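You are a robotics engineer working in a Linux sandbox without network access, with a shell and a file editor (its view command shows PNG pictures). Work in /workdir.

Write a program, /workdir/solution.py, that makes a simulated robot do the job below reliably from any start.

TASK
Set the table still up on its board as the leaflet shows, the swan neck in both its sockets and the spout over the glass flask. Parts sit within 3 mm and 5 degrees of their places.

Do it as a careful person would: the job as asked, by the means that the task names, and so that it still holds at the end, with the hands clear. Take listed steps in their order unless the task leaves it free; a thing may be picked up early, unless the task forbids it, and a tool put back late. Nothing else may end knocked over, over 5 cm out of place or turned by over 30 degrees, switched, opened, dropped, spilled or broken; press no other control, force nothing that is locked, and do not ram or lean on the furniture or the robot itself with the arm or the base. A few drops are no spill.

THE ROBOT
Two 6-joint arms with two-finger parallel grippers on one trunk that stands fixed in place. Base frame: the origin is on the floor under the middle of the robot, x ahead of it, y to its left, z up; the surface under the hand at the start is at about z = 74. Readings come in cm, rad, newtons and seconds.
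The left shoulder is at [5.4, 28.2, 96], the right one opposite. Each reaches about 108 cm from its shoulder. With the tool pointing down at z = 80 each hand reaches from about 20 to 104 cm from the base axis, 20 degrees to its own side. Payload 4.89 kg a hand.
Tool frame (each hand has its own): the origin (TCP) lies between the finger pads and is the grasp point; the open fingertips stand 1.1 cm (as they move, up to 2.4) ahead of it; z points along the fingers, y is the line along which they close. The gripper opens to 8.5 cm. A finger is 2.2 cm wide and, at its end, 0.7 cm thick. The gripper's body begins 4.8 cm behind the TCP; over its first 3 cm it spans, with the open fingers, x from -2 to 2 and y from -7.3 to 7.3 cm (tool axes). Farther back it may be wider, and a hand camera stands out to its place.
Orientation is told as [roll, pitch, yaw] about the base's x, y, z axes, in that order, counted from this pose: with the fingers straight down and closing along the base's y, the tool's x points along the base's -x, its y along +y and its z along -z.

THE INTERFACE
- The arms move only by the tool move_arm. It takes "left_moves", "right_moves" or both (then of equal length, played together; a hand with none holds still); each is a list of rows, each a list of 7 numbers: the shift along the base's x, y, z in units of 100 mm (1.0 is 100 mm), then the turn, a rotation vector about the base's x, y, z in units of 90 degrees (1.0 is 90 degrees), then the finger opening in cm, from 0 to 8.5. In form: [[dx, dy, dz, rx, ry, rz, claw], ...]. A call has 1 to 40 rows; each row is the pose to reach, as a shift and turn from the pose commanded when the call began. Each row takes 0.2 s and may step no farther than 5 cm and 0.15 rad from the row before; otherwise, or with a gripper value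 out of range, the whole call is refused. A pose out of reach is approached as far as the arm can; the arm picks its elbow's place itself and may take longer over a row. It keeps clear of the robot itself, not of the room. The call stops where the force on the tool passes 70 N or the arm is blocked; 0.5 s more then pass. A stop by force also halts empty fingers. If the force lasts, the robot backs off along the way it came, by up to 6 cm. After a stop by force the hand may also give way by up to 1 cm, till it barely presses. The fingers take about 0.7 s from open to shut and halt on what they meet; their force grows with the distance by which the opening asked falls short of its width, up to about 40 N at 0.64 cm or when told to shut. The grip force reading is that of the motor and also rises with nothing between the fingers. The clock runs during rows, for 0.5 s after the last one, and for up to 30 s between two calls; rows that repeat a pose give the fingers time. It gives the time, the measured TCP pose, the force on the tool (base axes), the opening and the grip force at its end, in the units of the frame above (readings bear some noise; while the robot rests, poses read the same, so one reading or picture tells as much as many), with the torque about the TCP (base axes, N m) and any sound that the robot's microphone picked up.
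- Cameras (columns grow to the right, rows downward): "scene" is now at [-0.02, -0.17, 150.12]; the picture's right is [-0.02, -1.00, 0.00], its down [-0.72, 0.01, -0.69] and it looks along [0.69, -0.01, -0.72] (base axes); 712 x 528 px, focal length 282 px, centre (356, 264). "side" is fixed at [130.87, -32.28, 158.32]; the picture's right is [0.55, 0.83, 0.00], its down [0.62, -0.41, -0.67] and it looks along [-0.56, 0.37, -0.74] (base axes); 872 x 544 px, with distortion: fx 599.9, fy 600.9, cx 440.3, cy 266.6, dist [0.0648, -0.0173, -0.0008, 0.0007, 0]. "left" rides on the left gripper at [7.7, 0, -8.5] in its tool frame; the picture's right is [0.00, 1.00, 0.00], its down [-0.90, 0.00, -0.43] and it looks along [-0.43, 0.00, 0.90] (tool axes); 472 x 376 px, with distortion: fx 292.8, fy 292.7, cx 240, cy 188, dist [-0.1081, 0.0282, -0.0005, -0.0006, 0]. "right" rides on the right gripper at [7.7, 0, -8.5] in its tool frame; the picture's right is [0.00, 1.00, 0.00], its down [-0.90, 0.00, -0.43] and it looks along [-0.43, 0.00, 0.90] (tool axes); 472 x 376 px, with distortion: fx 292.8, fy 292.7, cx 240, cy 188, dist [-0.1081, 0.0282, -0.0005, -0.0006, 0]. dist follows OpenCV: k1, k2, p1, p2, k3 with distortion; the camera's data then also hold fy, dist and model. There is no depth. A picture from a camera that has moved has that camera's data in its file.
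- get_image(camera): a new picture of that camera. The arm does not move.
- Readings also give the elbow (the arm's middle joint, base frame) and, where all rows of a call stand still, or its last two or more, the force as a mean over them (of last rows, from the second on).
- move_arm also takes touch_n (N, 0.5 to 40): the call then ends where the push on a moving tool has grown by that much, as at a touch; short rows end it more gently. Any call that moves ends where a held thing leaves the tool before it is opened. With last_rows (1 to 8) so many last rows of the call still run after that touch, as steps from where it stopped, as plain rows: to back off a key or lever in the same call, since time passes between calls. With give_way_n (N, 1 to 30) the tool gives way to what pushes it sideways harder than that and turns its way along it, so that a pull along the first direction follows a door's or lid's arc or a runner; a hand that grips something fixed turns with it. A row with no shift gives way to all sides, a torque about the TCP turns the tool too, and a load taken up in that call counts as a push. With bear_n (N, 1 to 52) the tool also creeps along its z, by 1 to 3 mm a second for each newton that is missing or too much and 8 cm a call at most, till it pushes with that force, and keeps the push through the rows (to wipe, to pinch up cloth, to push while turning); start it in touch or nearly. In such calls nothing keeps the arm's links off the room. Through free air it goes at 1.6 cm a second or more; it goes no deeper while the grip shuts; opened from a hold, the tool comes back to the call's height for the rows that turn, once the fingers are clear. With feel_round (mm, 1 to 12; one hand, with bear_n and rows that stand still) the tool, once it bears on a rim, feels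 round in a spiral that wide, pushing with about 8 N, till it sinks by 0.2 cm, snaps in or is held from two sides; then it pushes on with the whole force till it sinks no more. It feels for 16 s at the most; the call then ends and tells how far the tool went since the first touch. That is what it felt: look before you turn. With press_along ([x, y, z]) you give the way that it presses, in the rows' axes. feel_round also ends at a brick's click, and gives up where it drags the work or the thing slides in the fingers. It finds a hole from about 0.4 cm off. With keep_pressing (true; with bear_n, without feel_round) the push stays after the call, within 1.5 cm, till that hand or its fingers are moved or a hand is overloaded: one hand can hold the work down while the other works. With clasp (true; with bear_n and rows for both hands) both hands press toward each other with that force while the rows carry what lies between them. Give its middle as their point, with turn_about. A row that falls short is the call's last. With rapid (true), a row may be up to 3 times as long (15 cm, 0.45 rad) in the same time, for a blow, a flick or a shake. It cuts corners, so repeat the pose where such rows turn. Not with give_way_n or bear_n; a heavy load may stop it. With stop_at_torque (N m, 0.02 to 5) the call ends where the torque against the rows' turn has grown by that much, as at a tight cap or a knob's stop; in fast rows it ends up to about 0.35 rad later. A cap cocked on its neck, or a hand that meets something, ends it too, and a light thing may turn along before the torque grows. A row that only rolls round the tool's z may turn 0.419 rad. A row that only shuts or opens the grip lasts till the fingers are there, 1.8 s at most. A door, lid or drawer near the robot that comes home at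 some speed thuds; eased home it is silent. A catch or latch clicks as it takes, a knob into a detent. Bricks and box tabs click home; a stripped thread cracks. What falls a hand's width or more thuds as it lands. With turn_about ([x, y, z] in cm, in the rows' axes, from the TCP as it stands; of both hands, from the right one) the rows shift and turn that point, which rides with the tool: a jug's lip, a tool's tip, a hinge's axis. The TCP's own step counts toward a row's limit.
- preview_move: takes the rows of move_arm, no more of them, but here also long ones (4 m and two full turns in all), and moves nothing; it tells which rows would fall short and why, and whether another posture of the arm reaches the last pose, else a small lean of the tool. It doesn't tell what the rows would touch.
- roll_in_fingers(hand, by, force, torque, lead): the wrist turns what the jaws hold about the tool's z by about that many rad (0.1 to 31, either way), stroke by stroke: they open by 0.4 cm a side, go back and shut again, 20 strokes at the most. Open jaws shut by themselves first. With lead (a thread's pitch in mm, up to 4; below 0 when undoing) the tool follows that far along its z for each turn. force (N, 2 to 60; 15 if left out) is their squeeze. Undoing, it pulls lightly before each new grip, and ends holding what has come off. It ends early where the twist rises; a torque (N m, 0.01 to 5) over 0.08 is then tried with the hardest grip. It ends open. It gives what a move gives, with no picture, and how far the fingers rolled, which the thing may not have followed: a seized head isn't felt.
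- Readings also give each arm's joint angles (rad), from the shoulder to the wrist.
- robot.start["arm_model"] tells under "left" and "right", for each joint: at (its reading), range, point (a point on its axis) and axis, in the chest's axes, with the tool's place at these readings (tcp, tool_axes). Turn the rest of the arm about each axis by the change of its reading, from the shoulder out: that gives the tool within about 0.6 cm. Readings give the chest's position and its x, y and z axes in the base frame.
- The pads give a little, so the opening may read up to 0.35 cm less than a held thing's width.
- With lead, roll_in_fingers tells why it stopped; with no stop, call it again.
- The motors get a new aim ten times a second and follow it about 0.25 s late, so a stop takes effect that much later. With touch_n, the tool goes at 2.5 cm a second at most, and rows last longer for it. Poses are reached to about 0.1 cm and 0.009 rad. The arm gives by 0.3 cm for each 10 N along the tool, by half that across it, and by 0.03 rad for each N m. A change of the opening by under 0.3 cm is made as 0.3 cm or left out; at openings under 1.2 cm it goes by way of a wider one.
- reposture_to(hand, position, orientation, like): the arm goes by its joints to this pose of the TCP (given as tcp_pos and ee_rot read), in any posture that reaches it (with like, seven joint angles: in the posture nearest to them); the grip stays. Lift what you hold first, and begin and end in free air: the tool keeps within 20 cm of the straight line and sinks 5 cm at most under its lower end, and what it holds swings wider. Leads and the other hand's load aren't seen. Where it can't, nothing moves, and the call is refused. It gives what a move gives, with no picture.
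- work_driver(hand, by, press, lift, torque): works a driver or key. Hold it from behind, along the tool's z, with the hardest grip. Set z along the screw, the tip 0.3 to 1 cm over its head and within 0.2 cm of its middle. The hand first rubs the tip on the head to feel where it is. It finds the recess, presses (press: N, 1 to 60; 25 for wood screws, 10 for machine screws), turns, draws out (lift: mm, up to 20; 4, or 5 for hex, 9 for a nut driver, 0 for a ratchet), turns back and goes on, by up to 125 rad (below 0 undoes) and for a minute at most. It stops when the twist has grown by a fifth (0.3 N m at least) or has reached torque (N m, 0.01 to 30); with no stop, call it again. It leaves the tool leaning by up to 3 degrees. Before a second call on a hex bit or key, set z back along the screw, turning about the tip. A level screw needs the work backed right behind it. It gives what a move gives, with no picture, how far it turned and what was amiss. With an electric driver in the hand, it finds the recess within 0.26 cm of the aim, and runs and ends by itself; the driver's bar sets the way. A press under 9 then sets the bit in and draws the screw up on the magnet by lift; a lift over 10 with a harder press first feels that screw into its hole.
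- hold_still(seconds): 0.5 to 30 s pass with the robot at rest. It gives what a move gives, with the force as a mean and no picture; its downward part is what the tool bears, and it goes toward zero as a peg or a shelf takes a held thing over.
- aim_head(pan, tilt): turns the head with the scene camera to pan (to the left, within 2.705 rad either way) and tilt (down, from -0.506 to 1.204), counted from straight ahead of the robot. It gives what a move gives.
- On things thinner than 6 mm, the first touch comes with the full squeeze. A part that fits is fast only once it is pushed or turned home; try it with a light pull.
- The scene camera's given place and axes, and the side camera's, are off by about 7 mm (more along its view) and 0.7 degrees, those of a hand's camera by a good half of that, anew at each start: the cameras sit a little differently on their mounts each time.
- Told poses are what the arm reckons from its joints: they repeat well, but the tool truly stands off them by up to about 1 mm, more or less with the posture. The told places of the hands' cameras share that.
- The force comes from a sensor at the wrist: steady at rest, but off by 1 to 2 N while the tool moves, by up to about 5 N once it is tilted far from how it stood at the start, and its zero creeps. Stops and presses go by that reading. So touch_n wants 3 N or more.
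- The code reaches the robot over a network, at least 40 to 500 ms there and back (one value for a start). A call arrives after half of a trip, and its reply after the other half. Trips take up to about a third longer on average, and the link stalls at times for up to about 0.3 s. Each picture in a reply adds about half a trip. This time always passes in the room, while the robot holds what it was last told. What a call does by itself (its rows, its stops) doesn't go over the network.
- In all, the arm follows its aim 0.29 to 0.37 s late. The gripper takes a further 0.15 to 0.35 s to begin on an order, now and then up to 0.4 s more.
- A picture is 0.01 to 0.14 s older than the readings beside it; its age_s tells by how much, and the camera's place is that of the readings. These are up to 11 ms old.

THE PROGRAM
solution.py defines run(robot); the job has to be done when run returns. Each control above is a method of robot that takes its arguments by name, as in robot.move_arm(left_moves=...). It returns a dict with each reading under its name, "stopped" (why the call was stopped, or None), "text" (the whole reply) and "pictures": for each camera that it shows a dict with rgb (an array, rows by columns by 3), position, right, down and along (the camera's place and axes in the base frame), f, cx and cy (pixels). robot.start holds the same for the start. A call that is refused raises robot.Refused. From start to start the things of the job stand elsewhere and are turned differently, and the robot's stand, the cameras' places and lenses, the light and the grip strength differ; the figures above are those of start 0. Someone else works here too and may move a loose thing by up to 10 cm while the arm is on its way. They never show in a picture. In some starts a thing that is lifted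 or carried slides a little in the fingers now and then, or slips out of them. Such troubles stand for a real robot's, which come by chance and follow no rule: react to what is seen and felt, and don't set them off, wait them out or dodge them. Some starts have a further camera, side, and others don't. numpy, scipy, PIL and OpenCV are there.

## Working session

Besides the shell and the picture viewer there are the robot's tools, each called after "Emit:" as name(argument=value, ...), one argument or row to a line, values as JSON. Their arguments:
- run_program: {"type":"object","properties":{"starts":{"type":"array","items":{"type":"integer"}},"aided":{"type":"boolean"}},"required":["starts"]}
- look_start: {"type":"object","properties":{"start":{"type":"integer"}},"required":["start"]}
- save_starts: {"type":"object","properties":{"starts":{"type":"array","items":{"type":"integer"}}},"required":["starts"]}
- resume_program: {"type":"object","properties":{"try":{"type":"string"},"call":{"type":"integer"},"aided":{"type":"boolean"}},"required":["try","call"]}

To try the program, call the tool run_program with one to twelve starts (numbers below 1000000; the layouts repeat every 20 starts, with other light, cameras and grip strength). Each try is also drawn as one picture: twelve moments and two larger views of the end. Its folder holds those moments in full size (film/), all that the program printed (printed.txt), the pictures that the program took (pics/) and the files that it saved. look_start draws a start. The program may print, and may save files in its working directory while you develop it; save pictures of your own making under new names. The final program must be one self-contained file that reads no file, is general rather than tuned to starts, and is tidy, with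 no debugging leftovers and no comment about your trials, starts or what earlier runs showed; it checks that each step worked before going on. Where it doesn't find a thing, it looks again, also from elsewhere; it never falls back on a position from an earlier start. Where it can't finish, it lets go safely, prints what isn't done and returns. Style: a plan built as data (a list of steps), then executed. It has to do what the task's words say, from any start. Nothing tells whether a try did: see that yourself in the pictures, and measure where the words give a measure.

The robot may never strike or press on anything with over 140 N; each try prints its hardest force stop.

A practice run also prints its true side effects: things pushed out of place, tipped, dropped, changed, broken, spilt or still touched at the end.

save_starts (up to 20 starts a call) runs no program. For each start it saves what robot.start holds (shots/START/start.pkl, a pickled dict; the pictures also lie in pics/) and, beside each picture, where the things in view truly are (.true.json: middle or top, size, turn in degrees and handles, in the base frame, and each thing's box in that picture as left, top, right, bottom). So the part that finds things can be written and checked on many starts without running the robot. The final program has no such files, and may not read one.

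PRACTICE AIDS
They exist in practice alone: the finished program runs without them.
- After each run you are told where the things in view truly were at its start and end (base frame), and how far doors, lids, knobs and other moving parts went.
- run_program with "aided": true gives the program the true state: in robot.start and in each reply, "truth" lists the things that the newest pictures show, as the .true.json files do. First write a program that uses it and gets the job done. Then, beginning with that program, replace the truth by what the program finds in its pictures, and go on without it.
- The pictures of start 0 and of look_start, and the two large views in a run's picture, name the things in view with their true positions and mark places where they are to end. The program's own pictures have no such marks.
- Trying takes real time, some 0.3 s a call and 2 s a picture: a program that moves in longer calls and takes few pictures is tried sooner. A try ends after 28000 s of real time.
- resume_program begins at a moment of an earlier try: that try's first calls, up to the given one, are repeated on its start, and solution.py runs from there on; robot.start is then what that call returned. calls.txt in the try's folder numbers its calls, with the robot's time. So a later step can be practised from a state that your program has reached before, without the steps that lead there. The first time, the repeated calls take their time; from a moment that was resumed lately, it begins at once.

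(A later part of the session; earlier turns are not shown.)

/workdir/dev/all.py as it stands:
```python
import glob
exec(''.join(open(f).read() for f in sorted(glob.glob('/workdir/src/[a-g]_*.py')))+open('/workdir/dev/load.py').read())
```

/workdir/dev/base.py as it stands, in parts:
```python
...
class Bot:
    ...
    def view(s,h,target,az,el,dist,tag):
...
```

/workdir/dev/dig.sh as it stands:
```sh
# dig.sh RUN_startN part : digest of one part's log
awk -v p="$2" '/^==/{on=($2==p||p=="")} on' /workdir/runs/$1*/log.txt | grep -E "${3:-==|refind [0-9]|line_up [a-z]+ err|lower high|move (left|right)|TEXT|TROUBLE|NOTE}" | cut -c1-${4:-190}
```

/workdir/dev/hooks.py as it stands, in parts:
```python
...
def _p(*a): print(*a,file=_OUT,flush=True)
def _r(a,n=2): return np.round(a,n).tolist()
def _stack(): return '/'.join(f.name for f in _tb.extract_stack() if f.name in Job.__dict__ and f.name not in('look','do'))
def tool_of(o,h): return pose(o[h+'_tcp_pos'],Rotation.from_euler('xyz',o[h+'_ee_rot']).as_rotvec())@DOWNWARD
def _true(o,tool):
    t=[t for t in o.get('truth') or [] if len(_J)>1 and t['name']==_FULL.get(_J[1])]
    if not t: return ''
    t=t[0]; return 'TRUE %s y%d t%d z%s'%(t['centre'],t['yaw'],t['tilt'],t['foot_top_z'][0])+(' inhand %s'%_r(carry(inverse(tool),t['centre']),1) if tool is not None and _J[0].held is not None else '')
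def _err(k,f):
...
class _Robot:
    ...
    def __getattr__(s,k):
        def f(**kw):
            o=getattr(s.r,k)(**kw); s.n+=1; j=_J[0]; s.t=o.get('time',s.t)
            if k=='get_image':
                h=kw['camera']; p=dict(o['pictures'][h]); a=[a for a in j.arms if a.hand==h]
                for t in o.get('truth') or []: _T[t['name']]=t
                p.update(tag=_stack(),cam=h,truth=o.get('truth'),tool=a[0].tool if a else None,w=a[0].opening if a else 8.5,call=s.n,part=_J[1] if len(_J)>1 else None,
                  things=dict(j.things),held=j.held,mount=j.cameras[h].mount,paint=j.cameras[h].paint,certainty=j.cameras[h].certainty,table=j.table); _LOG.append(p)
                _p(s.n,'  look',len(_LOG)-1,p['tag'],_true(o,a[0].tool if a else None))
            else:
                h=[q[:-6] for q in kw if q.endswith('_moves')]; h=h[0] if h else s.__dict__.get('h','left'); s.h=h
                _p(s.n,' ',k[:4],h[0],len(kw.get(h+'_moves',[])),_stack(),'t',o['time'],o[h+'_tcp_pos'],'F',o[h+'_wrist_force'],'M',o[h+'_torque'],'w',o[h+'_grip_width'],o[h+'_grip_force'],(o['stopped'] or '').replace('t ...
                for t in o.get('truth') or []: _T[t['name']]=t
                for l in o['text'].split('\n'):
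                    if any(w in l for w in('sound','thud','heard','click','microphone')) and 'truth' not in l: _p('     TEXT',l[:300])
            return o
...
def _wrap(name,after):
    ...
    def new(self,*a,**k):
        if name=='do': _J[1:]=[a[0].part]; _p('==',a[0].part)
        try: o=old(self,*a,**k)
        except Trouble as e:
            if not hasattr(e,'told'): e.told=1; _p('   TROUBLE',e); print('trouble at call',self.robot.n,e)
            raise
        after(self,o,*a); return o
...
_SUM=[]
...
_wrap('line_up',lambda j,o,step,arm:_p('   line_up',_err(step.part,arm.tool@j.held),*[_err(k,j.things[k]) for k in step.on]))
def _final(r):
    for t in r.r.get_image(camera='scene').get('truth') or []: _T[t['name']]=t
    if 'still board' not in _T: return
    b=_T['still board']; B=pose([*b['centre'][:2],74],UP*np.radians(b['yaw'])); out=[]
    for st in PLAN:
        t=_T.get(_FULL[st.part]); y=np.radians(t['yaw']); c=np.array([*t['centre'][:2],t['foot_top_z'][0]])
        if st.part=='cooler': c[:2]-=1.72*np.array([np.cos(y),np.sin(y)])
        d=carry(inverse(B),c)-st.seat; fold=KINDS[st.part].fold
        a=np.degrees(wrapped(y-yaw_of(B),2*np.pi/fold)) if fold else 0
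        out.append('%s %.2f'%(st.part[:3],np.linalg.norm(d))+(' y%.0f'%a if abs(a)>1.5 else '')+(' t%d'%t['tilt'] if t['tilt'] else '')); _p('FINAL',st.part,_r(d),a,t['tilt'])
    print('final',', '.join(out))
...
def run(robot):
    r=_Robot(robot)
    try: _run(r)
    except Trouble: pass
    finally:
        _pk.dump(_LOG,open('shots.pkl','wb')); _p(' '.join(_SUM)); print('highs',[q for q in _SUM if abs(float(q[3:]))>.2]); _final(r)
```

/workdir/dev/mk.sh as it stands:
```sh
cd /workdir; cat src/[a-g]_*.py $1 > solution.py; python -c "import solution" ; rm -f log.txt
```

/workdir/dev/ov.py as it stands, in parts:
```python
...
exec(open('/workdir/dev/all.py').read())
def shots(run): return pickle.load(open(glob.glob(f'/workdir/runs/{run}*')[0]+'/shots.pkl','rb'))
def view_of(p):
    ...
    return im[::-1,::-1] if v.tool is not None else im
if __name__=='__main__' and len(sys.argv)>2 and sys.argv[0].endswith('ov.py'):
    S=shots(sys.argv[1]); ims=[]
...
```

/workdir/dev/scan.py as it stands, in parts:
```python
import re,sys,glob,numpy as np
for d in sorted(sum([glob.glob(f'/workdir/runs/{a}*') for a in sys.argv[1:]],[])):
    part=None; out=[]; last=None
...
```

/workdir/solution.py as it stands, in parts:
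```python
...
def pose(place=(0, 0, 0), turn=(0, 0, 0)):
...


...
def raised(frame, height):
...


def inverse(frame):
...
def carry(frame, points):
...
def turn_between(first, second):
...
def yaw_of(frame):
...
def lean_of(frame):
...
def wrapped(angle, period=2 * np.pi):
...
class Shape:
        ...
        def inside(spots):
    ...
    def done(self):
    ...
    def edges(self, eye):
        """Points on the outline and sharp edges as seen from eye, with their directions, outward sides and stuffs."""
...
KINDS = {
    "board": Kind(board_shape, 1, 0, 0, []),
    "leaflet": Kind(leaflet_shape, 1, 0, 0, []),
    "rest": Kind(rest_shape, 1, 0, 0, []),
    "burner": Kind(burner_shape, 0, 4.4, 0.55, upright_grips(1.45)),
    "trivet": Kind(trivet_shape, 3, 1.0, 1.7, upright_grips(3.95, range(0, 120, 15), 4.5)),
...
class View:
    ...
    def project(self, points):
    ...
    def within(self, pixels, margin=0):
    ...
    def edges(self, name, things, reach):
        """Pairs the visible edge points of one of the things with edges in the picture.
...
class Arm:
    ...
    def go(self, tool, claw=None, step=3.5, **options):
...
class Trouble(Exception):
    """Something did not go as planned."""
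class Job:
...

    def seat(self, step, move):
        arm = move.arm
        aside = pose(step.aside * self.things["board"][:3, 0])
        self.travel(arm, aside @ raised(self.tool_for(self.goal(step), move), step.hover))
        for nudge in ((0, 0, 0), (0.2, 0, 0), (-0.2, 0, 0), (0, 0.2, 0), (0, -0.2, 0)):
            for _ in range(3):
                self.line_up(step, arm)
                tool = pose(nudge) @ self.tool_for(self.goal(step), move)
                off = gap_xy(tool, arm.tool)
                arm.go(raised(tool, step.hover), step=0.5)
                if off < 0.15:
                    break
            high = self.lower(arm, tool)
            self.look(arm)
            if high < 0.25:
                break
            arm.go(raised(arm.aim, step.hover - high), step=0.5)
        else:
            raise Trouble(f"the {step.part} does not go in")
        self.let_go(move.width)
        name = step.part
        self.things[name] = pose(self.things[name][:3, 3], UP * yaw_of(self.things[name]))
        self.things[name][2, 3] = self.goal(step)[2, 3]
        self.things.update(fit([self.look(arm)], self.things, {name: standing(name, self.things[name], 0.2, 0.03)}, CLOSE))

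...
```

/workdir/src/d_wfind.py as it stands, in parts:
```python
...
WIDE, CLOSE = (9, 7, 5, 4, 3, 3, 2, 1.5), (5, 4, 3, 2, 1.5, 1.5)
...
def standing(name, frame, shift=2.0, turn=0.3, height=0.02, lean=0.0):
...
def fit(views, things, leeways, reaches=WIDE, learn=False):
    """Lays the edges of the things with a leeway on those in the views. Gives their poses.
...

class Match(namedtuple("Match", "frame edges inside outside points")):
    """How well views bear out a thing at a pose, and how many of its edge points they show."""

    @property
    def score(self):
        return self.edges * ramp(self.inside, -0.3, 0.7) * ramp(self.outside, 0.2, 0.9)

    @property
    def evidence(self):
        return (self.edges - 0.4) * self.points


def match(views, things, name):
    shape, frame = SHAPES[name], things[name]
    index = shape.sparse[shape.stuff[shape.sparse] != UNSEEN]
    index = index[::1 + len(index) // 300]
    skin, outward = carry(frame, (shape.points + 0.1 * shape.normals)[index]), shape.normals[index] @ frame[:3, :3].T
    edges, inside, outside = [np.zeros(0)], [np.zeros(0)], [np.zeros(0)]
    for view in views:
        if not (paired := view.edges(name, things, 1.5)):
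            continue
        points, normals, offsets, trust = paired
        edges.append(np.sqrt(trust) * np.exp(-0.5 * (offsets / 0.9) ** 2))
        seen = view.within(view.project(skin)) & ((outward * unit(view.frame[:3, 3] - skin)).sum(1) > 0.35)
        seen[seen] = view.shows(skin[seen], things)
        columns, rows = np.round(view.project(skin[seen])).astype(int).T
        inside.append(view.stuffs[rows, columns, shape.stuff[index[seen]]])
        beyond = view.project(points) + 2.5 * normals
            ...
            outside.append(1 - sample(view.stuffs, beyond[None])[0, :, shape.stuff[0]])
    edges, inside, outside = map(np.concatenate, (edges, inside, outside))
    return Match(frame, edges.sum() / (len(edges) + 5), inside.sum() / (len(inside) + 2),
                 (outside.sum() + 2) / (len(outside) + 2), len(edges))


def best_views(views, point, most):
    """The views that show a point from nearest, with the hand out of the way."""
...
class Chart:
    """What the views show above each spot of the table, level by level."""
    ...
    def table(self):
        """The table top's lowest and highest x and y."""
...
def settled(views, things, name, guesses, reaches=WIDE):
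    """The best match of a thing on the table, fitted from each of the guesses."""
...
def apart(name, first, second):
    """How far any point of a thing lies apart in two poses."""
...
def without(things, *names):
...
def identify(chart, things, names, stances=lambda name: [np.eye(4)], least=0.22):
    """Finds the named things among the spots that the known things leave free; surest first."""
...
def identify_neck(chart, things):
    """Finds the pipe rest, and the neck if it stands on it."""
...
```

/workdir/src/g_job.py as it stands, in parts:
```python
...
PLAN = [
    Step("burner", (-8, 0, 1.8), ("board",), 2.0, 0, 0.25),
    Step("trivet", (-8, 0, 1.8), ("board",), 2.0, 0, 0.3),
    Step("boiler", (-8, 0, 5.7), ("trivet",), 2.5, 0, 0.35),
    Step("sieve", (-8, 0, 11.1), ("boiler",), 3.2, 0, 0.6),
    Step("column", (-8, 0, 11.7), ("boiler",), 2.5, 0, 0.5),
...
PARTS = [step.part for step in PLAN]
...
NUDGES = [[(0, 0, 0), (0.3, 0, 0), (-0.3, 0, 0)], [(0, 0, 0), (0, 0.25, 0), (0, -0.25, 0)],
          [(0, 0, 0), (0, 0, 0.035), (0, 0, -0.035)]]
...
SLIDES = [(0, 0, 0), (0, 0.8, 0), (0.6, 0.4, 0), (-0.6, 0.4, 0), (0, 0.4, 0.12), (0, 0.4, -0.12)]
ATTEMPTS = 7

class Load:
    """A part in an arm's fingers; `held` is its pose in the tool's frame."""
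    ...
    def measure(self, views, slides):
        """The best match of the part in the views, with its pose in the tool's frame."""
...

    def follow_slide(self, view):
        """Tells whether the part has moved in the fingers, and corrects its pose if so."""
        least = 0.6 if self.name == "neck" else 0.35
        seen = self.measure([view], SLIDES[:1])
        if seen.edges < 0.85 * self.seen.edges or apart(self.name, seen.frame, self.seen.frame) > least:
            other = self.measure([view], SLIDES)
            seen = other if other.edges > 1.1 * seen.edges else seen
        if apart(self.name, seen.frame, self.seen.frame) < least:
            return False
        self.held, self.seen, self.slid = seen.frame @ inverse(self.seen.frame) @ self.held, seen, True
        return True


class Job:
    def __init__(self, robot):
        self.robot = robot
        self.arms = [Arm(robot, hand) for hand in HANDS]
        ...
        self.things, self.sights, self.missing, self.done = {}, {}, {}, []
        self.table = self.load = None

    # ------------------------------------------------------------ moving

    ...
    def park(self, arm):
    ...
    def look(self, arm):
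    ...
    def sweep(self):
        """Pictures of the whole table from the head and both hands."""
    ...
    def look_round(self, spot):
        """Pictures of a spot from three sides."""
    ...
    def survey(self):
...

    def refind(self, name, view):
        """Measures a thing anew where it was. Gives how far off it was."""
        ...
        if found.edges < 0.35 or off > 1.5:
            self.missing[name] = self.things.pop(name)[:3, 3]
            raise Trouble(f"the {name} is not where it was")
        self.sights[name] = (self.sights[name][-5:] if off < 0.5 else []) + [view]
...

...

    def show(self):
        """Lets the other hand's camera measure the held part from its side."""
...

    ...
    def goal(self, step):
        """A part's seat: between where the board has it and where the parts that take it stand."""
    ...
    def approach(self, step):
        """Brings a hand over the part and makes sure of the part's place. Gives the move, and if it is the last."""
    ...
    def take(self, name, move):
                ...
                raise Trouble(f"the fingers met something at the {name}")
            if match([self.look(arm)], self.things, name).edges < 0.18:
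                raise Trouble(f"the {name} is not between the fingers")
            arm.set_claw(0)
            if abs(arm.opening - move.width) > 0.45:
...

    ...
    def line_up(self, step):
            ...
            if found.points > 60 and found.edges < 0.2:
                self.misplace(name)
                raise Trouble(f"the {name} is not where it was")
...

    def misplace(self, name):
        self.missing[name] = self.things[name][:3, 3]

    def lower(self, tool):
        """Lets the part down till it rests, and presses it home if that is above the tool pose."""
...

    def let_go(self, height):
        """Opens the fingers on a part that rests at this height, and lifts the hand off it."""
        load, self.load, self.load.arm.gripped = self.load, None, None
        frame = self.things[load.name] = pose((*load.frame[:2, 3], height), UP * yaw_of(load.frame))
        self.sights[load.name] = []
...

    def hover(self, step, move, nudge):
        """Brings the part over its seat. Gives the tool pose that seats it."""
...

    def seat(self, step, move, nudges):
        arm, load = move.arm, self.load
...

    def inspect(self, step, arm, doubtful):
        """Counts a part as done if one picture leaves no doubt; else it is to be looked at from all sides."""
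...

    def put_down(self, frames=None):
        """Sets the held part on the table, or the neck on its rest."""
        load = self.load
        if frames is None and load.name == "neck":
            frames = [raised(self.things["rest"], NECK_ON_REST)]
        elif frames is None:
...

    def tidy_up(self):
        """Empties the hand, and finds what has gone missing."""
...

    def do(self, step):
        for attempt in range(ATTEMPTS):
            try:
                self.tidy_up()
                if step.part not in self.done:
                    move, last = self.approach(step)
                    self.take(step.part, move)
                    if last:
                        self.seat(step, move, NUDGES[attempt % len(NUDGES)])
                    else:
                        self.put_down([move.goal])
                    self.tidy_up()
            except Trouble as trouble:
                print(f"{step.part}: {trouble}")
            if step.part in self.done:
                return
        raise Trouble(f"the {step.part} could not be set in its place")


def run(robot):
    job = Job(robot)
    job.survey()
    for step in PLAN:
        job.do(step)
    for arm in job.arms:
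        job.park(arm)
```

```bash
cd /workdir && python - <<'E'
p='src/d_wfind.py'; s=open(p).read()
s=s.replace('''class Match(namedtuple("Match", "frame edges inside outside points")):
    """How well views bear out a thing at a pose, and how many of its edge points they show."""
''','''class Match(namedtuple("Match", "frame edges crown inside outside points")):
    """How well views bear out a thing at a pose: its edges, those of its upper part, its colour, its surroundings."""
''')
s=s.replace('''    edges, inside, outside = [np.zeros(0)], [np.zeros(0)], [np.zeros(0)]
''','''    edges, crown, inside, outside = ([np.zeros(0)] for _ in range(4))
''')
s=s.replace('''        seen = view.within(view.project(skin))''','''        crown.append(edges[-1][points[:, 2] > 0.6 * skin[:, 2].max() + 0.4 * skin[:, 2].min()])
        seen = view.within(view.project(skin))''')
s=s.replace('''    edges, inside, outside = map(np.concatenate, (edges, inside, outside))
    return Match(frame, edges.sum() / (len(edges) + 5), inside.sum() / (len(inside) + 2),
                 (outside.sum() + 2) / (len(outside) + 2), len(edges))''','''    edges, crown, inside, outside = map(np.concatenate, (edges, crown, inside, outside))
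    return Match(frame, edges.sum() / (len(edges) + 5), crown.sum() / (len(crown) + 3), inside.sum() / (len(inside) + 2),
                 (outside.sum() + 2) / (len(outside) + 2), len(edges))''')
open(p,'w').write(s)

p='src/g_job.py'; s=open(p).read()
def rep(a,b,new):
    global s
    i=s.index(a); j=s.index(b,i); s=s[:i]+new+s[j:]
rep('    def follow_slide','class Job','''    def follow_slide(self, view):
        """Tells whether the part has moved in the fingers, and corrects its pose if so."""
        seen = self.measure([view], SLIDES[:1])
        if seen.edges < 0.9 * self.seen.edges:
            other = self.measure([view], SLIDES)
            seen = other if other.edges > 1.15 * seen.edges else seen
        slide = seen.frame @ inverse(self.seen.frame)
        points, normals, *_ = view.edges(self.name, {self.name: view.tool @ self.seen.frame}, 1.5)
        shifts = view.project(carry(view.tool @ slide @ inverse(view.tool), points)) - view.project(points)
        if np.percentile(np.abs((shifts * normals).sum(1)), 98) < 4:
            return False
        self.held, self.seen, self.slid = slide @ self.held, seen, True
        return True


''')
s=s.replace('''        self.table = self.load = None

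''','''        self.tries = dict.fromkeys(PARTS, 0)
        self.table = self.load = None

''',1)
rep('    def refind','    def show','''    def miss(self, name):
        """Notes that a thing has to be looked for before anything else is done."""
        self.missing[name] = self.things[name][:3, 3]
        if name in self.done:
            self.done.remove(name)

    def refind(self, name, view, most=1.5):
        """Measures a thing anew where it was."""
        before, others = self.things[name], without(self.things, name)
        found = settled([view], others, name, [before])
        off = apart(name, found.frame, before)
        if found.edges < 0.33 or off > most:
            self.miss(name)
            raise Trouble(f"the {name} is not where it was")
        self.sights[name] = (self.sights[name][-5:] if off < 0.5 else []) + [view]
        start = before if off < 0.5 else found.frame
        self.things.update(fit(self.sights[name], {**others, name: start}, {name: standing(name, start)}, CLOSE))

    def search(self, name):
        """Looks for a thing round the spot where it was last, then all over the table."""
        spot, others = self.missing[name], without(self.things, *self.missing)
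        for nearby in (True, False)[spot is None:]:
            views = self.look_round(spot) if nearby else self.sweep()[1:]
            chart = Chart(views, spot[:2] - 30, spot[:2] + 30) if nearby else Chart(views)
            found = self.at_seat(name, spot, views) if nearby and name in PARTS else {}
            if not found and name == "neck":
                found = identify_neck(chart, without(others, "rest"))
            if not found and name == "board":
                found = identify(chart, without(others, *self.done), [name], least=0.15)
            if name not in found:
                found.update(identify(chart, {**others, **found}, [name]))
            if name in found:
                break
        else:
            raise Trouble(f"the {name} is nowhere to be seen")
        if name == "board":
            found.update({part: found[name] @ inverse(self.things[name]) @ self.things[part] for part in self.done})
        self.things.update(found)
        self.sights[name] = best_views(views, found[name][:3, 3], 3)
        del self.missing[name]

    def at_seat(self, name, spot, views):
        """Finds a part that was last near its seat there, and counts it as done if it sits well."""
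        step = PLAN[PARTS.index(name)]
        seat = self.things["board"] @ pose(step.seat)
        if np.linalg.norm((spot - seat[:3, 3])[:2]) > 4:
            return {}
        things = {**self.things, name: seat}
        found = fit(views, things, {name: standing(name, seat, 0.5, 0.05, 0.3, 0.08),
                                    "board": standing("board", things["board"], 0.3, 0.02)})
        seen = match(views, {**things, **found}, name)
        if min(seen.edges, seen.crown) < 0.3:
            return {}
        off, fold = inverse(found["board"] @ pose(step.seat)) @ found[name], KINDS[name].fold
        turn = np.hypot(wrapped(yaw_of(off), 2 * np.pi / fold) if fold else 0, lean_of(off))
        if max(np.linalg.norm(off[:3, 3]) / 0.3, turn / np.radians(5)) < 0.85 + 0.1 * self.tries[name]:
            self.done.append(name)
        return found

''')
s=s.replace('''            self.missing[name] = self.things.pop(name)[:3, 3]
''','''            self.miss(name)
''')
s=s.replace('''            if match([self.look(arm)], self.things, name).edges < 0.18:
                raise Trouble(f"the {name} is not between the fingers")
''','''            self.refind(name, self.look(arm), 0.6)
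''')
s=s.replace('self.misplace(name)','self.miss(name)')
rep('    def misplace','    def lower','')
s=s.replace('''        load, self.load, self.load.arm.gripped = self.load, None, None
''','''        load = self.load
        self.load = load.arm.gripped = None
''')
rep('    def seat','    def inspect','''    def seat(self, step, move):
        arm, load = move.arm, self.load
        for nudge in NUDGES[(self.tries[step.part] - 1) % len(NUDGES)]:
            self.lower(self.hover(step, move, nudge))
            slid = load.follow_slide(self.look(arm))
            high = (load.frame - self.goal(step))[2, 3]
            if -0.45 < high < step.caught:
                self.let_go(self.goal(step)[2, 3])
                return self.inspect(step, arm, load.slid or abs(high) > 0.18)
            arm.go(raised(arm.aim, step.hover - min(high, 1)), step=0.5)
            if slid and step.part == "neck":
                self.show()
        raise Trouble(f"the {step.part} does not go in")

''')
rep('    def do(','def run','''    def do(self, step):
        move, last = self.approach(step)
        self.take(step.part, move)
        if last:
            self.seat(step, move)
        else:
            self.put_down([move.goal])

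    def work(self):
        """Takes the first step that is not done, again and again, till all are."""
        self.survey()
        while self.missing or len(self.done) < len(PLAN):
            step = next((step for step in PLAN if step.part not in self.done), PLAN[-1])
            try:
                if self.load or self.missing:
                    self.tidy_up()
                elif self.tries[step.part] < ATTEMPTS:
                    self.tries[step.part] += 1
                    self.do(step)
                else:
                    return
            except Trouble as trouble:
                print(f"At the {step.part}: {trouble}.")
                self.setbacks += 1
                if self.setbacks > MOST_SETBACKS:
                    return


''')
s=s.replace('ATTEMPTS = 7','ATTEMPTS, MOST_SETBACKS = 7, 25')
s=s.replace('self.tries = dict.fromkeys(PARTS, 0)','self.tries, self.setbacks = dict.fromkeys(PARTS, 0), 0')
s=s[:s.index('def run(robot)')]+'''def run(robot):
    job = Job(robot)
    job.work()
    for arm in job.arms:
        job.park(arm)
'''
open(p,'w').write(s)

p='dev/hooks.py'; s=open(p).read()
s=s.replace("_J[0].held is not None","_J[0].load is not None").replace("held=j.held,","held=j.load.held if j.load else None,").replace("j.held is not None","j.load is not None")
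s=s.replace("not in('look','do')","not in('look','do','work')")
rep("_SUM=[]","def _final","""_SUM=[]
def _lower(j,o,tool): a=j.load.arm; h=(a.tool-tool)[2,3]; _p('   lower high %.2f'%h,'xy',_r((a.tool-tool)[:2,3]),'turn',_r(turn_between(tool,a.tool),3)); _SUM.append('%s%.2f'%(j.load.name[:3],h))
_wrap('lower',_lower)
_wrap('do',lambda *a:None); _wrap('tidy_up',lambda *a:None)
_wrap('approach',lambda j,o,step:_p('   move',o[0].arm.hand,'cost %.1f'%o[0].cost,'tilt %.0f'%np.degrees(np.arcsin(-o[0].take[2,0])),'w',o[0].width,o[1]))
_wrap('refind',lambda j,o,name,view,*a:_p('   refind 0',_err(name,j.things[name]),_r(match([view],j.things,name)[1:])))
_wrap('line_up',lambda j,o,step:_p('   line_up',_err(step.part,j.load.frame),*[_err(k,j.things[k]) for k in step.on]))
_wrap('show',lambda j,o:_p('   NOTE show',_err(j.load.name,j.load.frame)))
_wrap('search',lambda j,o,name:(_p('   NOTE search',_err(name,j.things[name]),'lean %.0f'%np.degrees(lean_of(j.things[name])),name in j.done),_EV.append('search '+name[:3]+('=done' if name in j.done else ''))))
_EV=[]
_fs=Load.follow_slide
def _fs2(self,view):
    h=self.held; o=_fs(self,view)
    if o: _p('   NOTE slid',_r((self.held-h)[:3,3]),_r(np.degrees(turn_between(h,self.held)),1)); _EV.append('slid '+self.name[:3])
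    return o
Load.follow_slide=_fs2
""")
s=s.replace("; print('trouble at call',self.robot.n,e)","")
s=s.replace("print('highs',[q for q in _SUM if abs(float(q[3:]))>.2])","print('highs',*[q for q in _SUM if abs(float(q[3:]))>.2],'|',', '.join(_EV))")
open(p,'w').write(s)
E
sh dev/mk.sh dev/hooks.py; python -m pyflakes solution.py 2>/dev/null | head; python dev/plan.py 27 23 36
```

```text
27 53s bur l-0 c2.4 | tri l-0 c0.9 | boi l8 c0.2 | sie l8 c1.7 | col l8 c0.7 | dom l8 c0.4 | fla2.4 l-32 c11.6 | coo r-32 c3.1 | nec r21 c1.5
23 41s bur r-0 c2.4 | tri l-0 c0.9 | boi l-0 c0.1 | sie l-0 c1.5 | col l-0 c0.6 | dom r-0 c0.1 | fla2.4 l8 c4.3 | coo l-0 c0.6 | nec r8 c0.4
36 27s bur r-0 c2.4 | tri l15 c1.5 | boi r8 c0.2 | sie r-0 c1.5 | col l21 c1.6 | dom r8 c0.2 | fla2.4 r8 c4.8 | coo r-12 c0.8 | nec r-12 c1.0
```

Emit:
run_program(
  starts=[0,2,3,5,7,9],
  aided=true,
)

```text
start 0: the program ran to its end; ended at 646 s after 283 calls; force stops 0; side effects: none; picture: runs/019_start0/film.png
truly, at the start (base frame, cm): still board middle [83.9, -11.2, 79.1], turned -172.0 degrees; spirit burner middle [55.8, 27.7, 75.7], turned 12.0 degrees; iron trivet middle [82.4, 22.3, 76.2], turned 114.0 degrees; copper boiler middle [65.4, 26.0, 77.5], turned -87.0 degrees; brass sieve middle [61.2, 6.7, 75.7], turned 71.0 degrees; copper column middle [86.4, 39.4, 76.5], turned -179.0 degrees; onion dome middle [59.2, -10.6, 76.9], turned -7.0 degrees; copper cooler middle [60.5, -29.0, 78.5], turned 102.0 degrees; swan neck pipe middle [91.3, -33.7, 80.2], turned -75.0 degrees; glass flask middle [74.9, -28.1, 76.5], turned -103.0 degrees; leaflet middle [106.4, 22.4, 87.3], turned -103.0 degrees; pipe rest middle [91.3, -33.7, 77.7], turned -75.0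 degrees
truly, at the end (base frame, cm): still board middle [83.9, -11.2, 79.1], turned -172.0 degrees; spirit burner middle [91.8, -10.0, 77.5], turned -10.0 degrees; iron trivet middle [91.8, -10.0, 78.0], turned 69.0 degrees; copper boiler middle [91.9, -10.1, 83.2], turned -110.0 degrees; brass sieve middle [92.0, -10.1, 86.8], turned 64.0 degrees; copper column middle [91.9, -10.1, 88.2], turned 130.0 degrees; onion dome middle [91.9, -10.0, 92.6], turned 1.0 degrees; copper cooler middle [77.2, -12.2, 86.3], turned -171.0 degrees; swan neck pipe middle [85.4, -11.0, 94.4], turned -172.0 degrees; glass flask middle [73.0, -12.8, 78.3], turned -96.0 degrees
highs tri-0.22 nec0.28 | slid tri, search tri=done, slid col, search col=done, slid nec, search nec=done
final bur 0.09, tri 0.09, boi 0.08, sie 0.18, col 0.08, dom 0.12, fla 0.07, coo 0.06, nec 0.02

start 2: the program ran to its end; ended at 580 s after 262 calls; force stops 0; side effects: none; picture: runs/019_start2/film.png
truly, at the start (base frame, cm): still board middle [83.7, -4.0, 79.1], turned -169.0 degrees; spirit burner middle [54.0, 1.0, 75.7], turned -69.0 degrees; iron trivet middle [72.1, 18.7, 76.2], turned 120.0 degrees; copper boiler middle [49.8, 34.6, 77.5], turned -43.0 degrees; brass sieve middle [59.3, 22.2, 75.7], turned -25.0 degrees; copper column middle [69.9, 32.7, 76.5], turned -3.0 degrees; onion dome middle [56.0, 11.7, 76.9], turned -84.0 degrees; copper cooler middle [52.5, -11.9, 78.5], turned 119.0 degrees; swan neck pipe middle [77.6, -28.7, 80.2], turned -97.0 degrees; glass flask middle [53.8, -24.4, 76.5], turned -133.0 degrees; pipe rest middle [77.6, -28.7, 77.7], turned -97.0 degrees; leaflet middle [95.7, 32.9, 87.3], turned -102.0 degrees
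truly, at the end (base frame, cm): still board middle [83.7, -4.0, 79.1], turned -169.0 degrees; spirit burner middle [91.4, -2.5, 77.5], turned -73.0 degrees; iron trivet middle [91.5, -2.4, 78.0], turned 72.0 degrees; copper boiler middle [91.6, -2.4, 83.2], turned -61.0 degrees; brass sieve middle [91.6, -2.5, 86.8], turned -44.0 degrees; copper column middle [91.6, -2.5, 88.2], turned -37.0 degrees; onion dome middle [91.6, -2.5, 92.6], turned -73.0 degrees; copper cooler middle [77.0, -5.3, 86.3], turned -169.0 degrees; swan neck pipe middle [85.2, -3.8, 94.4], turned -170.0 degrees; glass flask middle [72.8, -6.1, 78.3], turned -122.0 degrees
At the dome: it slipped out of the fingers.
highs | search dom
final bur 0.16, tri 0.09, boi 0.09, sie 0.05, col 0.05, dom 0.05, fla 0.10, coo 0.10, nec 0.09

start 3: the program ran to its end; ended at 732 s after 332 calls; force stops 0; side effects: none; picture: runs/019_start3/film.png
truly, at the start (base frame, cm): still board middle [76.3, 4.4, 79.1], turned 1.0 degrees; spirit burner middle [51.3, 13.2, 75.7], turned 155.0 degrees; iron trivet middle [74.6, 23.5, 76.2], turned -166.0 degrees; copper boiler middle [55.0, 46.9, 77.5], turned 151.0 degrees; brass sieve middle [51.0, 33.5, 75.7], turned 18.0 degrees; copper column middle [75.9, 49.0, 76.5], turned 7.0 degrees; onion dome middle [56.2, -30.0, 76.9], turned -138.0 degrees; copper cooler middle [61.9, -18.8, 78.5], turned 161.0 degrees; swan neck pipe middle [77.4, -27.3, 80.2], turned -61.0 degrees; glass flask middle [60.1, -6.9, 76.5], turned -28.0 degrees; leaflet middle [98.5, 36.1, 87.3], turned -84.0 degrees; pipe rest middle [77.4, -27.3, 77.7], turned -61.0 degrees
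truly, at the end (base frame, cm): still board middle [76.3, 4.4, 79.1], turned 1.0 degrees; spirit burner middle [68.4, 4.3, 77.5], turned 141.0 degrees; iron trivet middle [68.3, 4.3, 78.0], turned 121.0 degrees; copper boiler middle [68.4, 4.3, 83.2], turned 123.0 degrees; brass sieve middle [68.4, 4.2, 86.8], turned 34.0 degrees; copper column middle [68.4, 4.3, 88.2], turned -8.0 degrees; onion dome middle [68.4, 4.2, 92.6], turned -108.0 degrees; copper cooler middle [83.1, 4.4, 86.3], turned 0.0 degrees; swan neck pipe middle [74.9, 4.3, 94.4], turned 1.0 degrees; glass flask middle [87.3, 4.5, 78.3], turned 2.0 degrees
At the boiler: the boiler is not where it was.
highs tri0.38 tri0.60 coo0.58 coo0.34 coo0.21 nec0.27 | slid tri, slid tri, search tri=done, search boi, slid coo, slid coo, search coo=done, search nec=done
final bur 0.11, tri 0.04, boi 0.11, sie 0.12, col 0.11, dom 0.12, fla 0.09, coo 0.12, nec 0.12

start 5: the program ran to its end; ended at 529 s after 252 calls; force stops 0; side effects: none; picture: runs/019_start5/film.png
truly, at the start (base frame, cm): still board middle [92.0, -12.3, 79.1], turned -171.0 degrees; spirit burner middle [65.7, 24.7, 75.7], turned -177.0 degrees; iron trivet middle [77.2, 10.2, 76.2], turned -150.0 degrees; copper boiler middle [56.6, 12.6, 77.5], turned -64.0 degrees; brass sieve middle [65.4, -8.0, 75.7], turned 87.0 degrees; copper column middle [76.0, 31.4, 76.5], turned 98.0 degrees; onion dome middle [53.1, -1.5, 76.9], turned 165.0 degrees; copper cooler middle [55.2, -20.9, 78.5], turned -112.0 degrees; swan neck pipe middle [75.2, -41.4, 80.2], turned -119.0 degrees; glass flask middle [63.4, -42.9, 76.5], turned 163.0 degrees; pipe rest middle [75.2, -41.4, 77.7], turned -119.0 degrees;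 leaflet middle [101.1, 23.8, 87.3], turned -92.0 degrees
truly, at the end (base frame, cm): still board middle [92.0, -12.3, 79.1], turned -171.0 degrees; spirit burner middle [99.9, -11.1, 77.5], turned -153.0 degrees; iron trivet middle [99.9, -11.1, 78.0], turned -170.0 degrees; copper boiler middle [99.9, -11.1, 83.2], turned -70.0 degrees; brass sieve middle [99.9, -11.1, 86.8], turned 96.0 degrees; copper column middle [99.9, -11.1, 88.2], turned 77.0 degrees; onion dome middle [100.0, -11.1, 92.6], turned 160.0 degrees; copper cooler middle [85.4, -13.5, 86.3], turned -171.0 degrees; swan neck pipe middle [93.6, -12.1, 94.4], turned -171.0 degrees; glass flask middle [81.2, -14.2, 78.3], turned -173.0 degrees
highs | slid col, slid col, search col=done
final bur 0.05, tri 0.05, boi 0.05, sie 0.05, col 0.05, dom 0.11, fla 0.19, coo 0.15, nec 0.12

start 7: the program ran to its end; ended at 823 s after 311 calls; force stops 0; side effects: none; picture: runs/019_start7/film.png
truly, at the start (base frame, cm): still board middle [88.7, 4.5, 79.1], turned 20.0 degrees; spirit burner middle [66.1, 13.6, 75.7], turned -117.0 degrees; iron trivet middle [70.5, 25.0, 76.2], turned -21.0 degrees; copper boiler middle [71.4, 50.5, 77.5], turned 123.0 degrees; brass sieve middle [57.5, 42.4, 75.7], turned -132.0 degrees; copper column middle [91.4, 39.9, 76.5], turned 83.0 degrees; onion dome middle [61.2, -3.1, 76.9], turned 150.0 degrees; copper cooler middle [67.9, -30.2, 78.5], turned -139.0 degrees; swan neck pipe middle [87.1, -21.9, 80.2], turned -80.0 degrees; glass flask middle [57.8, 13.7, 76.5], turned -124.0 degrees; pipe rest middle [87.1, -21.9, 77.7], turned -80.0 degrees; leaflet middle [109.0, 40.8, 87.3], turned -93.0 degrees
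truly, at the end (base frame, cm): still board middle [88.7, 4.5, 79.1], turned 20.0 degrees; spirit burner middle [81.1, 1.8, 77.5], turned -141.0 degrees; iron trivet middle [81.1, 1.8, 78.0], turned -100.0 degrees; copper boiler middle [81.1, 1.7, 83.2], turned 82.0 degrees; brass sieve middle [81.1, 1.7, 86.8], turned 158.0 degrees; copper column middle [81.1, 1.6, 88.2], turned 57.0 degrees; onion dome middle [81.2, 1.6, 92.6], turned 154.0 degrees; copper cooler middle [95.0, 6.8, 86.3], turned 19.0 degrees; swan neck pipe middle [87.3, 3.9, 94.4], turned 21.0 degrees; glass flask middle [99.0, 8.4, 78.3], turned 60.0 degrees
At the flask: the flask does not go in.
At the flask: the flask is not where it was.
highs fla-0.64 fla-0.50 fla-0.53 fla-0.54 | slid sie, search sie=done, slid fla, search fla
final bur 0.09, tri 0.09, boi 0.10, sie 0.10, col 0.18, dom 0.16, fla 0.14, coo 0.04, nec 0.09

start 9: the program ran to its end; ended at 675 s after 286 calls; force stops 0; side effects: none; picture: runs/019_start9/film.png
truly, at the start (base frame, cm): still board middle [69.3, -13.8, 79.1], turned -10.0 degrees; spirit burner middle [48.3, 14.3, 75.7], turned 93.0 degrees; iron trivet middle [69.6, 15.7, 76.2], turned 90.0 degrees; copper boiler middle [56.8, 31.6, 77.5], turned -6.0 degrees; brass sieve middle [45.3, -17.3, 75.7], turned -24.0 degrees; copper column middle [55.6, 6.7, 76.5], turned 1.0 degrees; onion dome middle [62.6, -41.1, 76.9], turned -127.0 degrees; copper cooler middle [48.2, -43.1, 78.5], turned 116.0 degrees; swan neck pipe middle [78.5, -35.6, 80.2], turned -81.0 degrees; glass flask middle [63.2, -30.3, 76.5], turned 100.0 degrees; leaflet middle [94.9, 24.3, 87.3], turned -81.0 degrees; pipe rest middle [78.5, -35.6, 77.7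], turned -81.0 degrees
truly, at the end (base frame, cm): still board middle [69.3, -13.8, 79.1], turned -10.0 degrees; spirit burner middle [61.4, -12.3, 77.5], turned 68.0 degrees; iron trivet middle [61.5, -12.3, 78.0], turned 110.0 degrees; copper boiler middle [61.4, -12.3, 83.2], turned -51.0 degrees; brass sieve middle [61.4, -12.3, 86.8], turned -15.0 degrees; copper column middle [61.5, -12.3, 88.2], turned -8.0 degrees; onion dome middle [61.4, -12.3, 92.6], turned -88.0 degrees; copper cooler middle [75.9, -14.9, 86.3], turned -11.0 degrees; swan neck pipe middle [67.7, -13.5, 94.4], turned -10.0 degrees; glass flask middle [80.1, -15.7, 78.3], turned 89.0 degrees
At the dome: it slipped out of the fingers.
highs | search dom, slid dom, search dom=done, slid coo, search coo=done
final bur 0.11, tri 0.14, boi 0.11, sie 0.11, col 0.14, dom 0.11, fla 0.03, coo 0.10, nec 0.13
```

```bash
cd /workdir && python dev/scan.py 019 | cut -c1-500; grep -H -E "NOTE|TROUBLE" runs/019*/log.txt | sed 's/runs.019_//; s/.log.txt: *//' | cut -c1-130
```

```text
019_start0 neck@251 seat/hover/travel [0.2, 0.1, 1.2] t3; neck@254 seat/hover/show [-1.5, 0.3, 21.2] t3; neck@255 look [1.5, -0.3, -21.2] t3; neck@256 look [-1.5, 0.3, 21.2] t3; neck@257 seat/hover/show/park [-26.0, -54.2, -2.7] t3; neck@258 seat/hover/travel [27.5, 54.0, -18.4] t2
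019_start2 dome@161 seat/hover/travel [12.0, 4.0, 15.8] t0; TEXT heard: thud
019_start3 cooler@249 seat/hover/travel [-0.2, 0.2, 0.1] t0; neck@306 seat/hover/travel [-0.1, -0.1, 0.3] t1
019_start5 
019_start7 
019_start9 dome@159 seat/hover/travel [-0.4, -0.3, 7.4] t0; dome@183 seat/hover/travel [0.1, -0.1, 0.6] t1
start0NOTE slid [-0.33, 0.01, 0.29] [-0.5, -4.2, -0.4]
start0NOTE search trivet err [0.11, -0.06, -0.17] -0.7 lean 1 True
start0NOTE slid [0.07, 0.08, 0.07] [-0.5, -1.5, 0.2]
start0NOTE search column err [0.12, 0.13, 0.09]  lean 1 True
start0NOTE slid [0.06, 0.21, -0.36] [-0.6, -0.2, -0.0]
start0NOTE show neck err [-0.06, -0.06, 0.55] -0.2
start0NOTE search neck err [0.09, -0.03, -0.13] 0.0 lean 0 True
start2TROUBLE it slipped out of the fingers
start2NOTE search dome err [-0.03, 0.02, -0.0]  lean 0 False
start3NOTE slid [-0.01, 0.09, 0.13] [-0.7, 1.1, -1.4]
start3NOTE slid [-0.03, -0.02, -0.08] [0.4, -0.1, -2.5]
start3NOTE search trivet err [0.12, -0.14, -0.12] -0.0 lean 1 True
start3TROUBLE the boiler is not where it was
start3NOTE search boiler err [0.07, -0.05, -0.01]  lean 0 False
start3NOTE slid [0.27, 0.0, 0.12] [0.4, 3.2, 1.2]
start3NOTE slid [0.75, 0.05, -0.17] [-0.1, 7.0, 1.0]
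start3NOTE search cooler err [-0.19, 0.04, -0.08] -0.0 lean 1 True
start3NOTE search neck err [0.08, 0.09, -0.03] -0.4 lean 1 True
start5NOTE slid [0.41, 0.05, 0.18] [0.0, 9.5, -0.2]
start5NOTE slid [-0.34, -0.04, 0.37] [0.4, 0.0, -0.2]
start5NOTE search column err [-0.05, -0.11, 0.11]  lean 3 True
start7NOTE slid [0.89, 0.0, -0.59] [-0.1, 10.6, 0.0]
start7NOTE search sieve err [-0.05, -0.05, 0.01]  lean 0 True
start7NOTE slid [-0.91, -0.09, 0.27] [0.5, -7.4, 0.1]
start7TROUBLE the flask does not go in
start7TROUBLE the flask is not where it was
start7NOTE search flask err [0.01, -0.05, 0.0]  lean 0 False
start9TROUBLE it slipped out of the fingers
start9NOTE search dome err [-0.04, 0.01, -0.01]  lean 0 False
start9NOTE slid [0.12, 0.02, 0.52] [-0.2, 1.1, -0.0]
start9NOTE search dome err [0.05, 0.0, 0.02]  lean 0 True
start9NOTE slid [-0.04, 0.05, 1.07] [-0.2, 0.2, 1.2]
start9NOTE search cooler err [-0.13, -0.13, 0.03] 0.3 lean 1 True
```

```bash
cd /workdir && grep -h -B3 "left the tool" runs/019*/log.txt | grep -v look | sed 's/F \[.*\] w/w/; s/the commanded pose is now the measured one//' | cut -c1-230; sh dev/dig.sh 019_start7 flask 'refind|line_up [a-z]+ err|lower|move (left|right)|TROUBLE|NOTE' 400 | sed 's/M \[[^]]*\]//' | cut -c1-200 | head -40
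```

```text
158   hold r 0 take t 355.6 [55.66, 11.58, 80.83] w 2.16 30.9  
160   move r 7 take t 358.0 [55.66, 11.54, 82.82] w 2.16 31.0  TRUE [56.0, 11.7, 78.9] y-84 t0 z76.0 inhand [1.5, -0.0, 3.7]
161   move r 29 seat/hover/travel t 362.6 [70.31, 5.68, 100.5] w 0.0 24.9 stopped in row 19 (right hand): the held thing left the tool;  TRUE [65.5, 7.7, 77.0] y-69 t0 z74.1 inhand [13.5, 4.0, 19.5] heard=thud
--
156   hold r 0 take t 382.7 [62.66, -41.04, 80.81] w 2.12 20.8  
158   move r 7 take t 385.5 [62.59, -41.03, 82.79] w 2.12 20.9  TRUE [62.6, -41.0, 78.9] y-125 t0 z76.0 inhand [-0.0, 0.0, 3.9]
159   move r 26 seat/hover/travel t 387.4 [62.63, -41.03, 88.15] w 0.0 17.3 stopped in row 5 (right hand): the held thing left the tool;  TRUE [62.9, -41.4, 76.9] y-123 t0 z74.0 inhand [-0.4, -0.3, 11.3]
   refind 0 flask err [-0.06, 0.02, 0.01]  [0.52, 0.72, 0.0, 1.0, 107.0]
   refind 0 flask err [-0.05, 0.02, 0.0]  [0.52, 0.64, 0.0, 1.0, 161.0]
   move left cost 11.5 tilt -32 w 2.4 True
   refind 0 flask err [-0.02, 0.02, 0.0]  [0.64, 0.72, 0.06, 1.0, 175.0]
   NOTE slid [-0.91, -0.09, 0.27] [0.5, -7.4, 0.1]
   line_up flask err [-0.65, -0.18, -0.78]  board err [-0.1, 0.03, 0.02] -0.3
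   line_up flask err [-0.26, -0.12, -0.55]  board err [-0.05, 0.08, 0.02] -0.3
191   move l 13 seat/lower t 491.6 [98.22, 8.02, 82.09] F [0.3, 0.7, 1.1]  w 2.3 20.9 stopped in row 13 (left hand): touch's line, as far along as the tool got TRUE [99.2, 8.4, 78.5] y91 t8 z75.7 inha
192   hold l 0 seat/lower t 492.9 [98.23, 8.02, 82.09] F [0.2, 0.9, 0.4]  w 2.3 21.0  TRUE [99.2, 8.4, 78.5] y91 t8 z75.7 inhand [-1.5, -0.1, 3.4]
   lower high -0.64 xy [0.01, -0.01] turn [0.001, -0.002, -0.002]
   line_up flask err [-0.2, -0.08, -0.53]  board err [-0.03, 0.08, 0.01] -0.3
   line_up flask err [-0.25, -0.07, -0.49]  board err [-0.02, 0.07, 0.01] -0.2
199   move l 13 seat/lower t 503.2 [98.02, 7.96, 82.23] F [-0.2, 0.9, 0.4]  w 2.3 20.8  TRUE [99.0, 8.3, 78.7] y91 t8 z75.9 inhand [-1.5, -0.0, 3.4]
200   hold l 0 seat/lower t 504.6 [98.01, 7.95, 82.23] F [-0.3, 0.7, 0.3]  w 2.3 20.7  TRUE [99.0, 8.3, 78.7] y91 t8 z75.9 inhand [-1.4, -0.0, 3.4]
   lower high -0.50 xy [0.05, 0.01] turn [0.002, -0.005, -0.001]
   line_up flask err [-0.26, -0.1, -0.52]  board err [-0.02, 0.06, 0.01] -0.2
   line_up flask err [-0.26, -0.08, -0.54]  board err [-0.02, 0.06, 0.01] -0.2
207   move l 13 seat/lower t 515.6 [98.58, 8.14, 82.19] F [-0.8, 0.3, 2.4]  w 2.3 21.0  TRUE [99.6, 8.5, 78.6] y91 t8 z75.8 inhand [-1.4, -0.0, 3.5]
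208   hold l 0 seat/lower t 516.9 [98.58, 8.13, 82.19] F [-0.4, 0.3, 2.3]  w 2.3 20.8  TRUE [99.6, 8.5, 78.6] y91 t8 z75.8 inhand [-1.4, -0.0, 3.5]
   lower high -0.53 xy [0.05, -0.01] turn [-0.001, 0.002, -0.001]
   TROUBLE the flask does not go in
213   move l 28 tidy_up/put_down/lower t 537.3 [62.57, 9.37, 80.38] F [-1.0, -1.7, -0.2]  w 2.27 21.2 stopped in row 28 (left hand): touch's line, as far along as the tool got TRUE [62.0, 10.1, 76.7] 
214   hold l 0 tidy_up/put_down/lower t 538.6 [62.58, 9.38, 80.38] F [-1.0, -1.8, -0.2]  w 2.27 20.6  TRUE [62.0, 10.1, 76.7] y-154 t8 z73.9 inhand [-1.6, 0.1, 3.4]
   lower high -0.54 xy [0.02, -0.02] turn [-0.0, 0.003, 0.002]
   refind 0 flask err [0.32, -0.34, -0.0]  [0.34, 0.36, 0.01, 0.99, 115.0]
   refind 0 flask err [0.28, -0.34, -0.0]  [0.34, 0.34, 0.01, 0.99, 166.0]
   move left cost 11.6 tilt -32 w 2.4 True
   TROUBLE the flask is not where it was
   NOTE search flask err [0.01, -0.05, 0.0]  lean 0 False
   refind 0 flask err [-0.08, -0.0, -0.0]  [0.49, 0.63, 0.0, 1.0, 120.0]
   refind 0 flask err [-0.09, 0.06, -0.0]  [0.55, 0.65, 0.0, 1.0, 173.0]
   move left cost 11.6 tilt -32 w 2.4 True
   refind 0 flask err [-0.06, 0.05, -0.0]  [0.66, 0.75, 0.0, 0.99, 185.0]
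   line_up flask err [-0.1, -0.12, -0.09]  board err [-0.02, 0.07, 0.01] -0.2
   line_up flask err [-0.1, -0.1, -0.06]  board err [-0.05, 0.08, 0.01] -0.2
257   move l 13 seat/lower t 691.3 [98.42, 8.13, 81.97] F [-0.1, 0.1, 0.9]  w 2.3 20.6 stopped in row 11 (left hand): touch's line, as far along as the tool got TRUE [99.0, 8.4, 78.3] y60 t1 z75.8 inh
258   hold l 0 seat/lower t 692.6 [98.42, 8.13, 81.97] F [0.2, 0.3, 0.2]  w 2.3 20.9  TRUE [99.0, 8.4, 78.3] y60 t1 z75.8 inhand [-1.4, -0.0, 3.5]
   lower high -0.05 xy [-0.03, 0.01] turn [0.002, 0.005, 0.0]
```

```bash
cd /workdir && cat > dev/inhand.py <<'E'
exec(open('/workdir/dev/ov.py').read().split("if __name__")[0])
def tr(p):
    t=[t for t in p['truth'] or [] if t['name']==FULL[p['part']]]
    return t[0] if t else None
def cases(*pats):
    out=[]
    for d in sorted(sum([glob.glob(f'/workdir/runs/{a}*') for a in pats],[])):
        f='/tmp/ih_'+os.path.basename(d)+'.pkl'
        if not os.path.exists(f):
            S=pickle.load(open(d+'/shots.pkl','rb')); C=[]; g=None
            for i,p in enumerate(S):
                p['i']=i
                if p['tag']=='take': g=p; cur=None
                elif p['held'] is not None and g is not None and p['cam']==g['cam'] and p['w']>.5:
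                    if cur is None: cur=[os.path.basename(d).replace('start',''),g,p['held'],[]]; C.append(cur)
                    if len(cur[3])<4: cur[3].append(p)
            pickle.dump(C,open(f,'wb'))
        yield from pickle.load(open(f,'rb'))
def slide_of(g,p):
    a,b=tr(g),tr(p)
    if not a or not b: return None
    d=carry(inverse(p['tool']),b['centre'])-carry(inverse(g['tool']),a['centre'])
    return d,b['tilt'],np.degrees(wrapped(np.radians(b['yaw']-a['yaw'])-turn_between(g['tool'],p['tool'])[2]))
E
cat > /tmp/t6.py <<'E'
exec(open('/workdir/dev/inhand.py').read())
n=0
for r,g,h,P in cases('010','011','017','019'):
    n+=1
    for p in P:
        s=slide_of(g,p)
        if s and (np.linalg.norm(s[0])>.22 or s[1]>1 or abs(s[2])>2): print(r,g['part'],g['i'],p['i'],p['tag'][-7:],np.round(s[0],1),'t',s[1],'y%.0f'%s[2],'tooltilt %.0f'%np.degrees(np.arcsin(-g['tool'][2,0])),'w',g['w'],p['w']); break
print(n)
E
python /tmp/t6.py
```

```text
011_3 trivet 25 26 line_up [0.1 0.  0.2] t 1 y4 tooltilt 0 w 1.08 1.04
017_0 trivet 26 27 line_up [-0.1 -0.   0.2] t 4 y-1 tooltilt 27 w 1.2 1.16
017_10 dome 56 57 line_up [-0.   0.1  0.1] t 1 y6 tooltilt -0 w 2.15 2.11
017_9 trivet 25 26 line_up [-0.   0.1  0.6] t 1 y-4 tooltilt -0 w 1.12 1.08
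019_0 trivet 26 27 line_up [ 0.  -0.   0.1] t 3 y0 tooltilt 27 w 1.16 1.16
019_0 column 50 51 line_up [ 0.1 -0.1  0.1] t 3 y2 tooltilt 34 w 5.72 5.68
019_0 neck 83 84 line_up [0.2 0.1 1.2] t 3 y0 tooltilt 8 w 1.08 1.08
019_3 trivet 25 26 line_up [-0.1  0.1  0.2] t 1 y4 tooltilt -0 w 1.08 1.04
019_3 cooler 82 83 line_up [-0.1  0.1  0.2] t 0 y-4 tooltilt -0 w 5.8 5.8
019_3 neck 98 99 line_up [-0.1 -0.1  0.3] t 1 y0 tooltilt 8 w 1.08 1.08
019_5 column 46 50 line_up [ 0.1  0.  -0.1] t 9 y1 tooltilt 34 w 5.73 5.73
019_7 flask 63 65 line_up [ 0.1 -0.1 -0. ] t 8 y-0 tooltilt -32 w 2.3 2.3
019_7 flask 82 83 line_up [ 0.2 -0.1  0. ] t 1 y0 tooltilt -32 w 2.3 2.3
019_9 boiler 32 33 line_up [0.  0.  0.1] t 0 y-4 tooltilt 0 w 5.76 5.72
019_9 sieve 39 40 line_up [ 0.  0. -0.] t 0 y4 tooltilt 0 w 1.28 1.28
019_9 dome 60 61 line_up [0.1 0.  0.6] t 1 y0 tooltilt 0 w 2.08 2.08
019_9 cooler 78 79 line_up [-0.2  0.1  1.1] t 0 y-3 tooltilt -0 w 5.8 5.8
153
```

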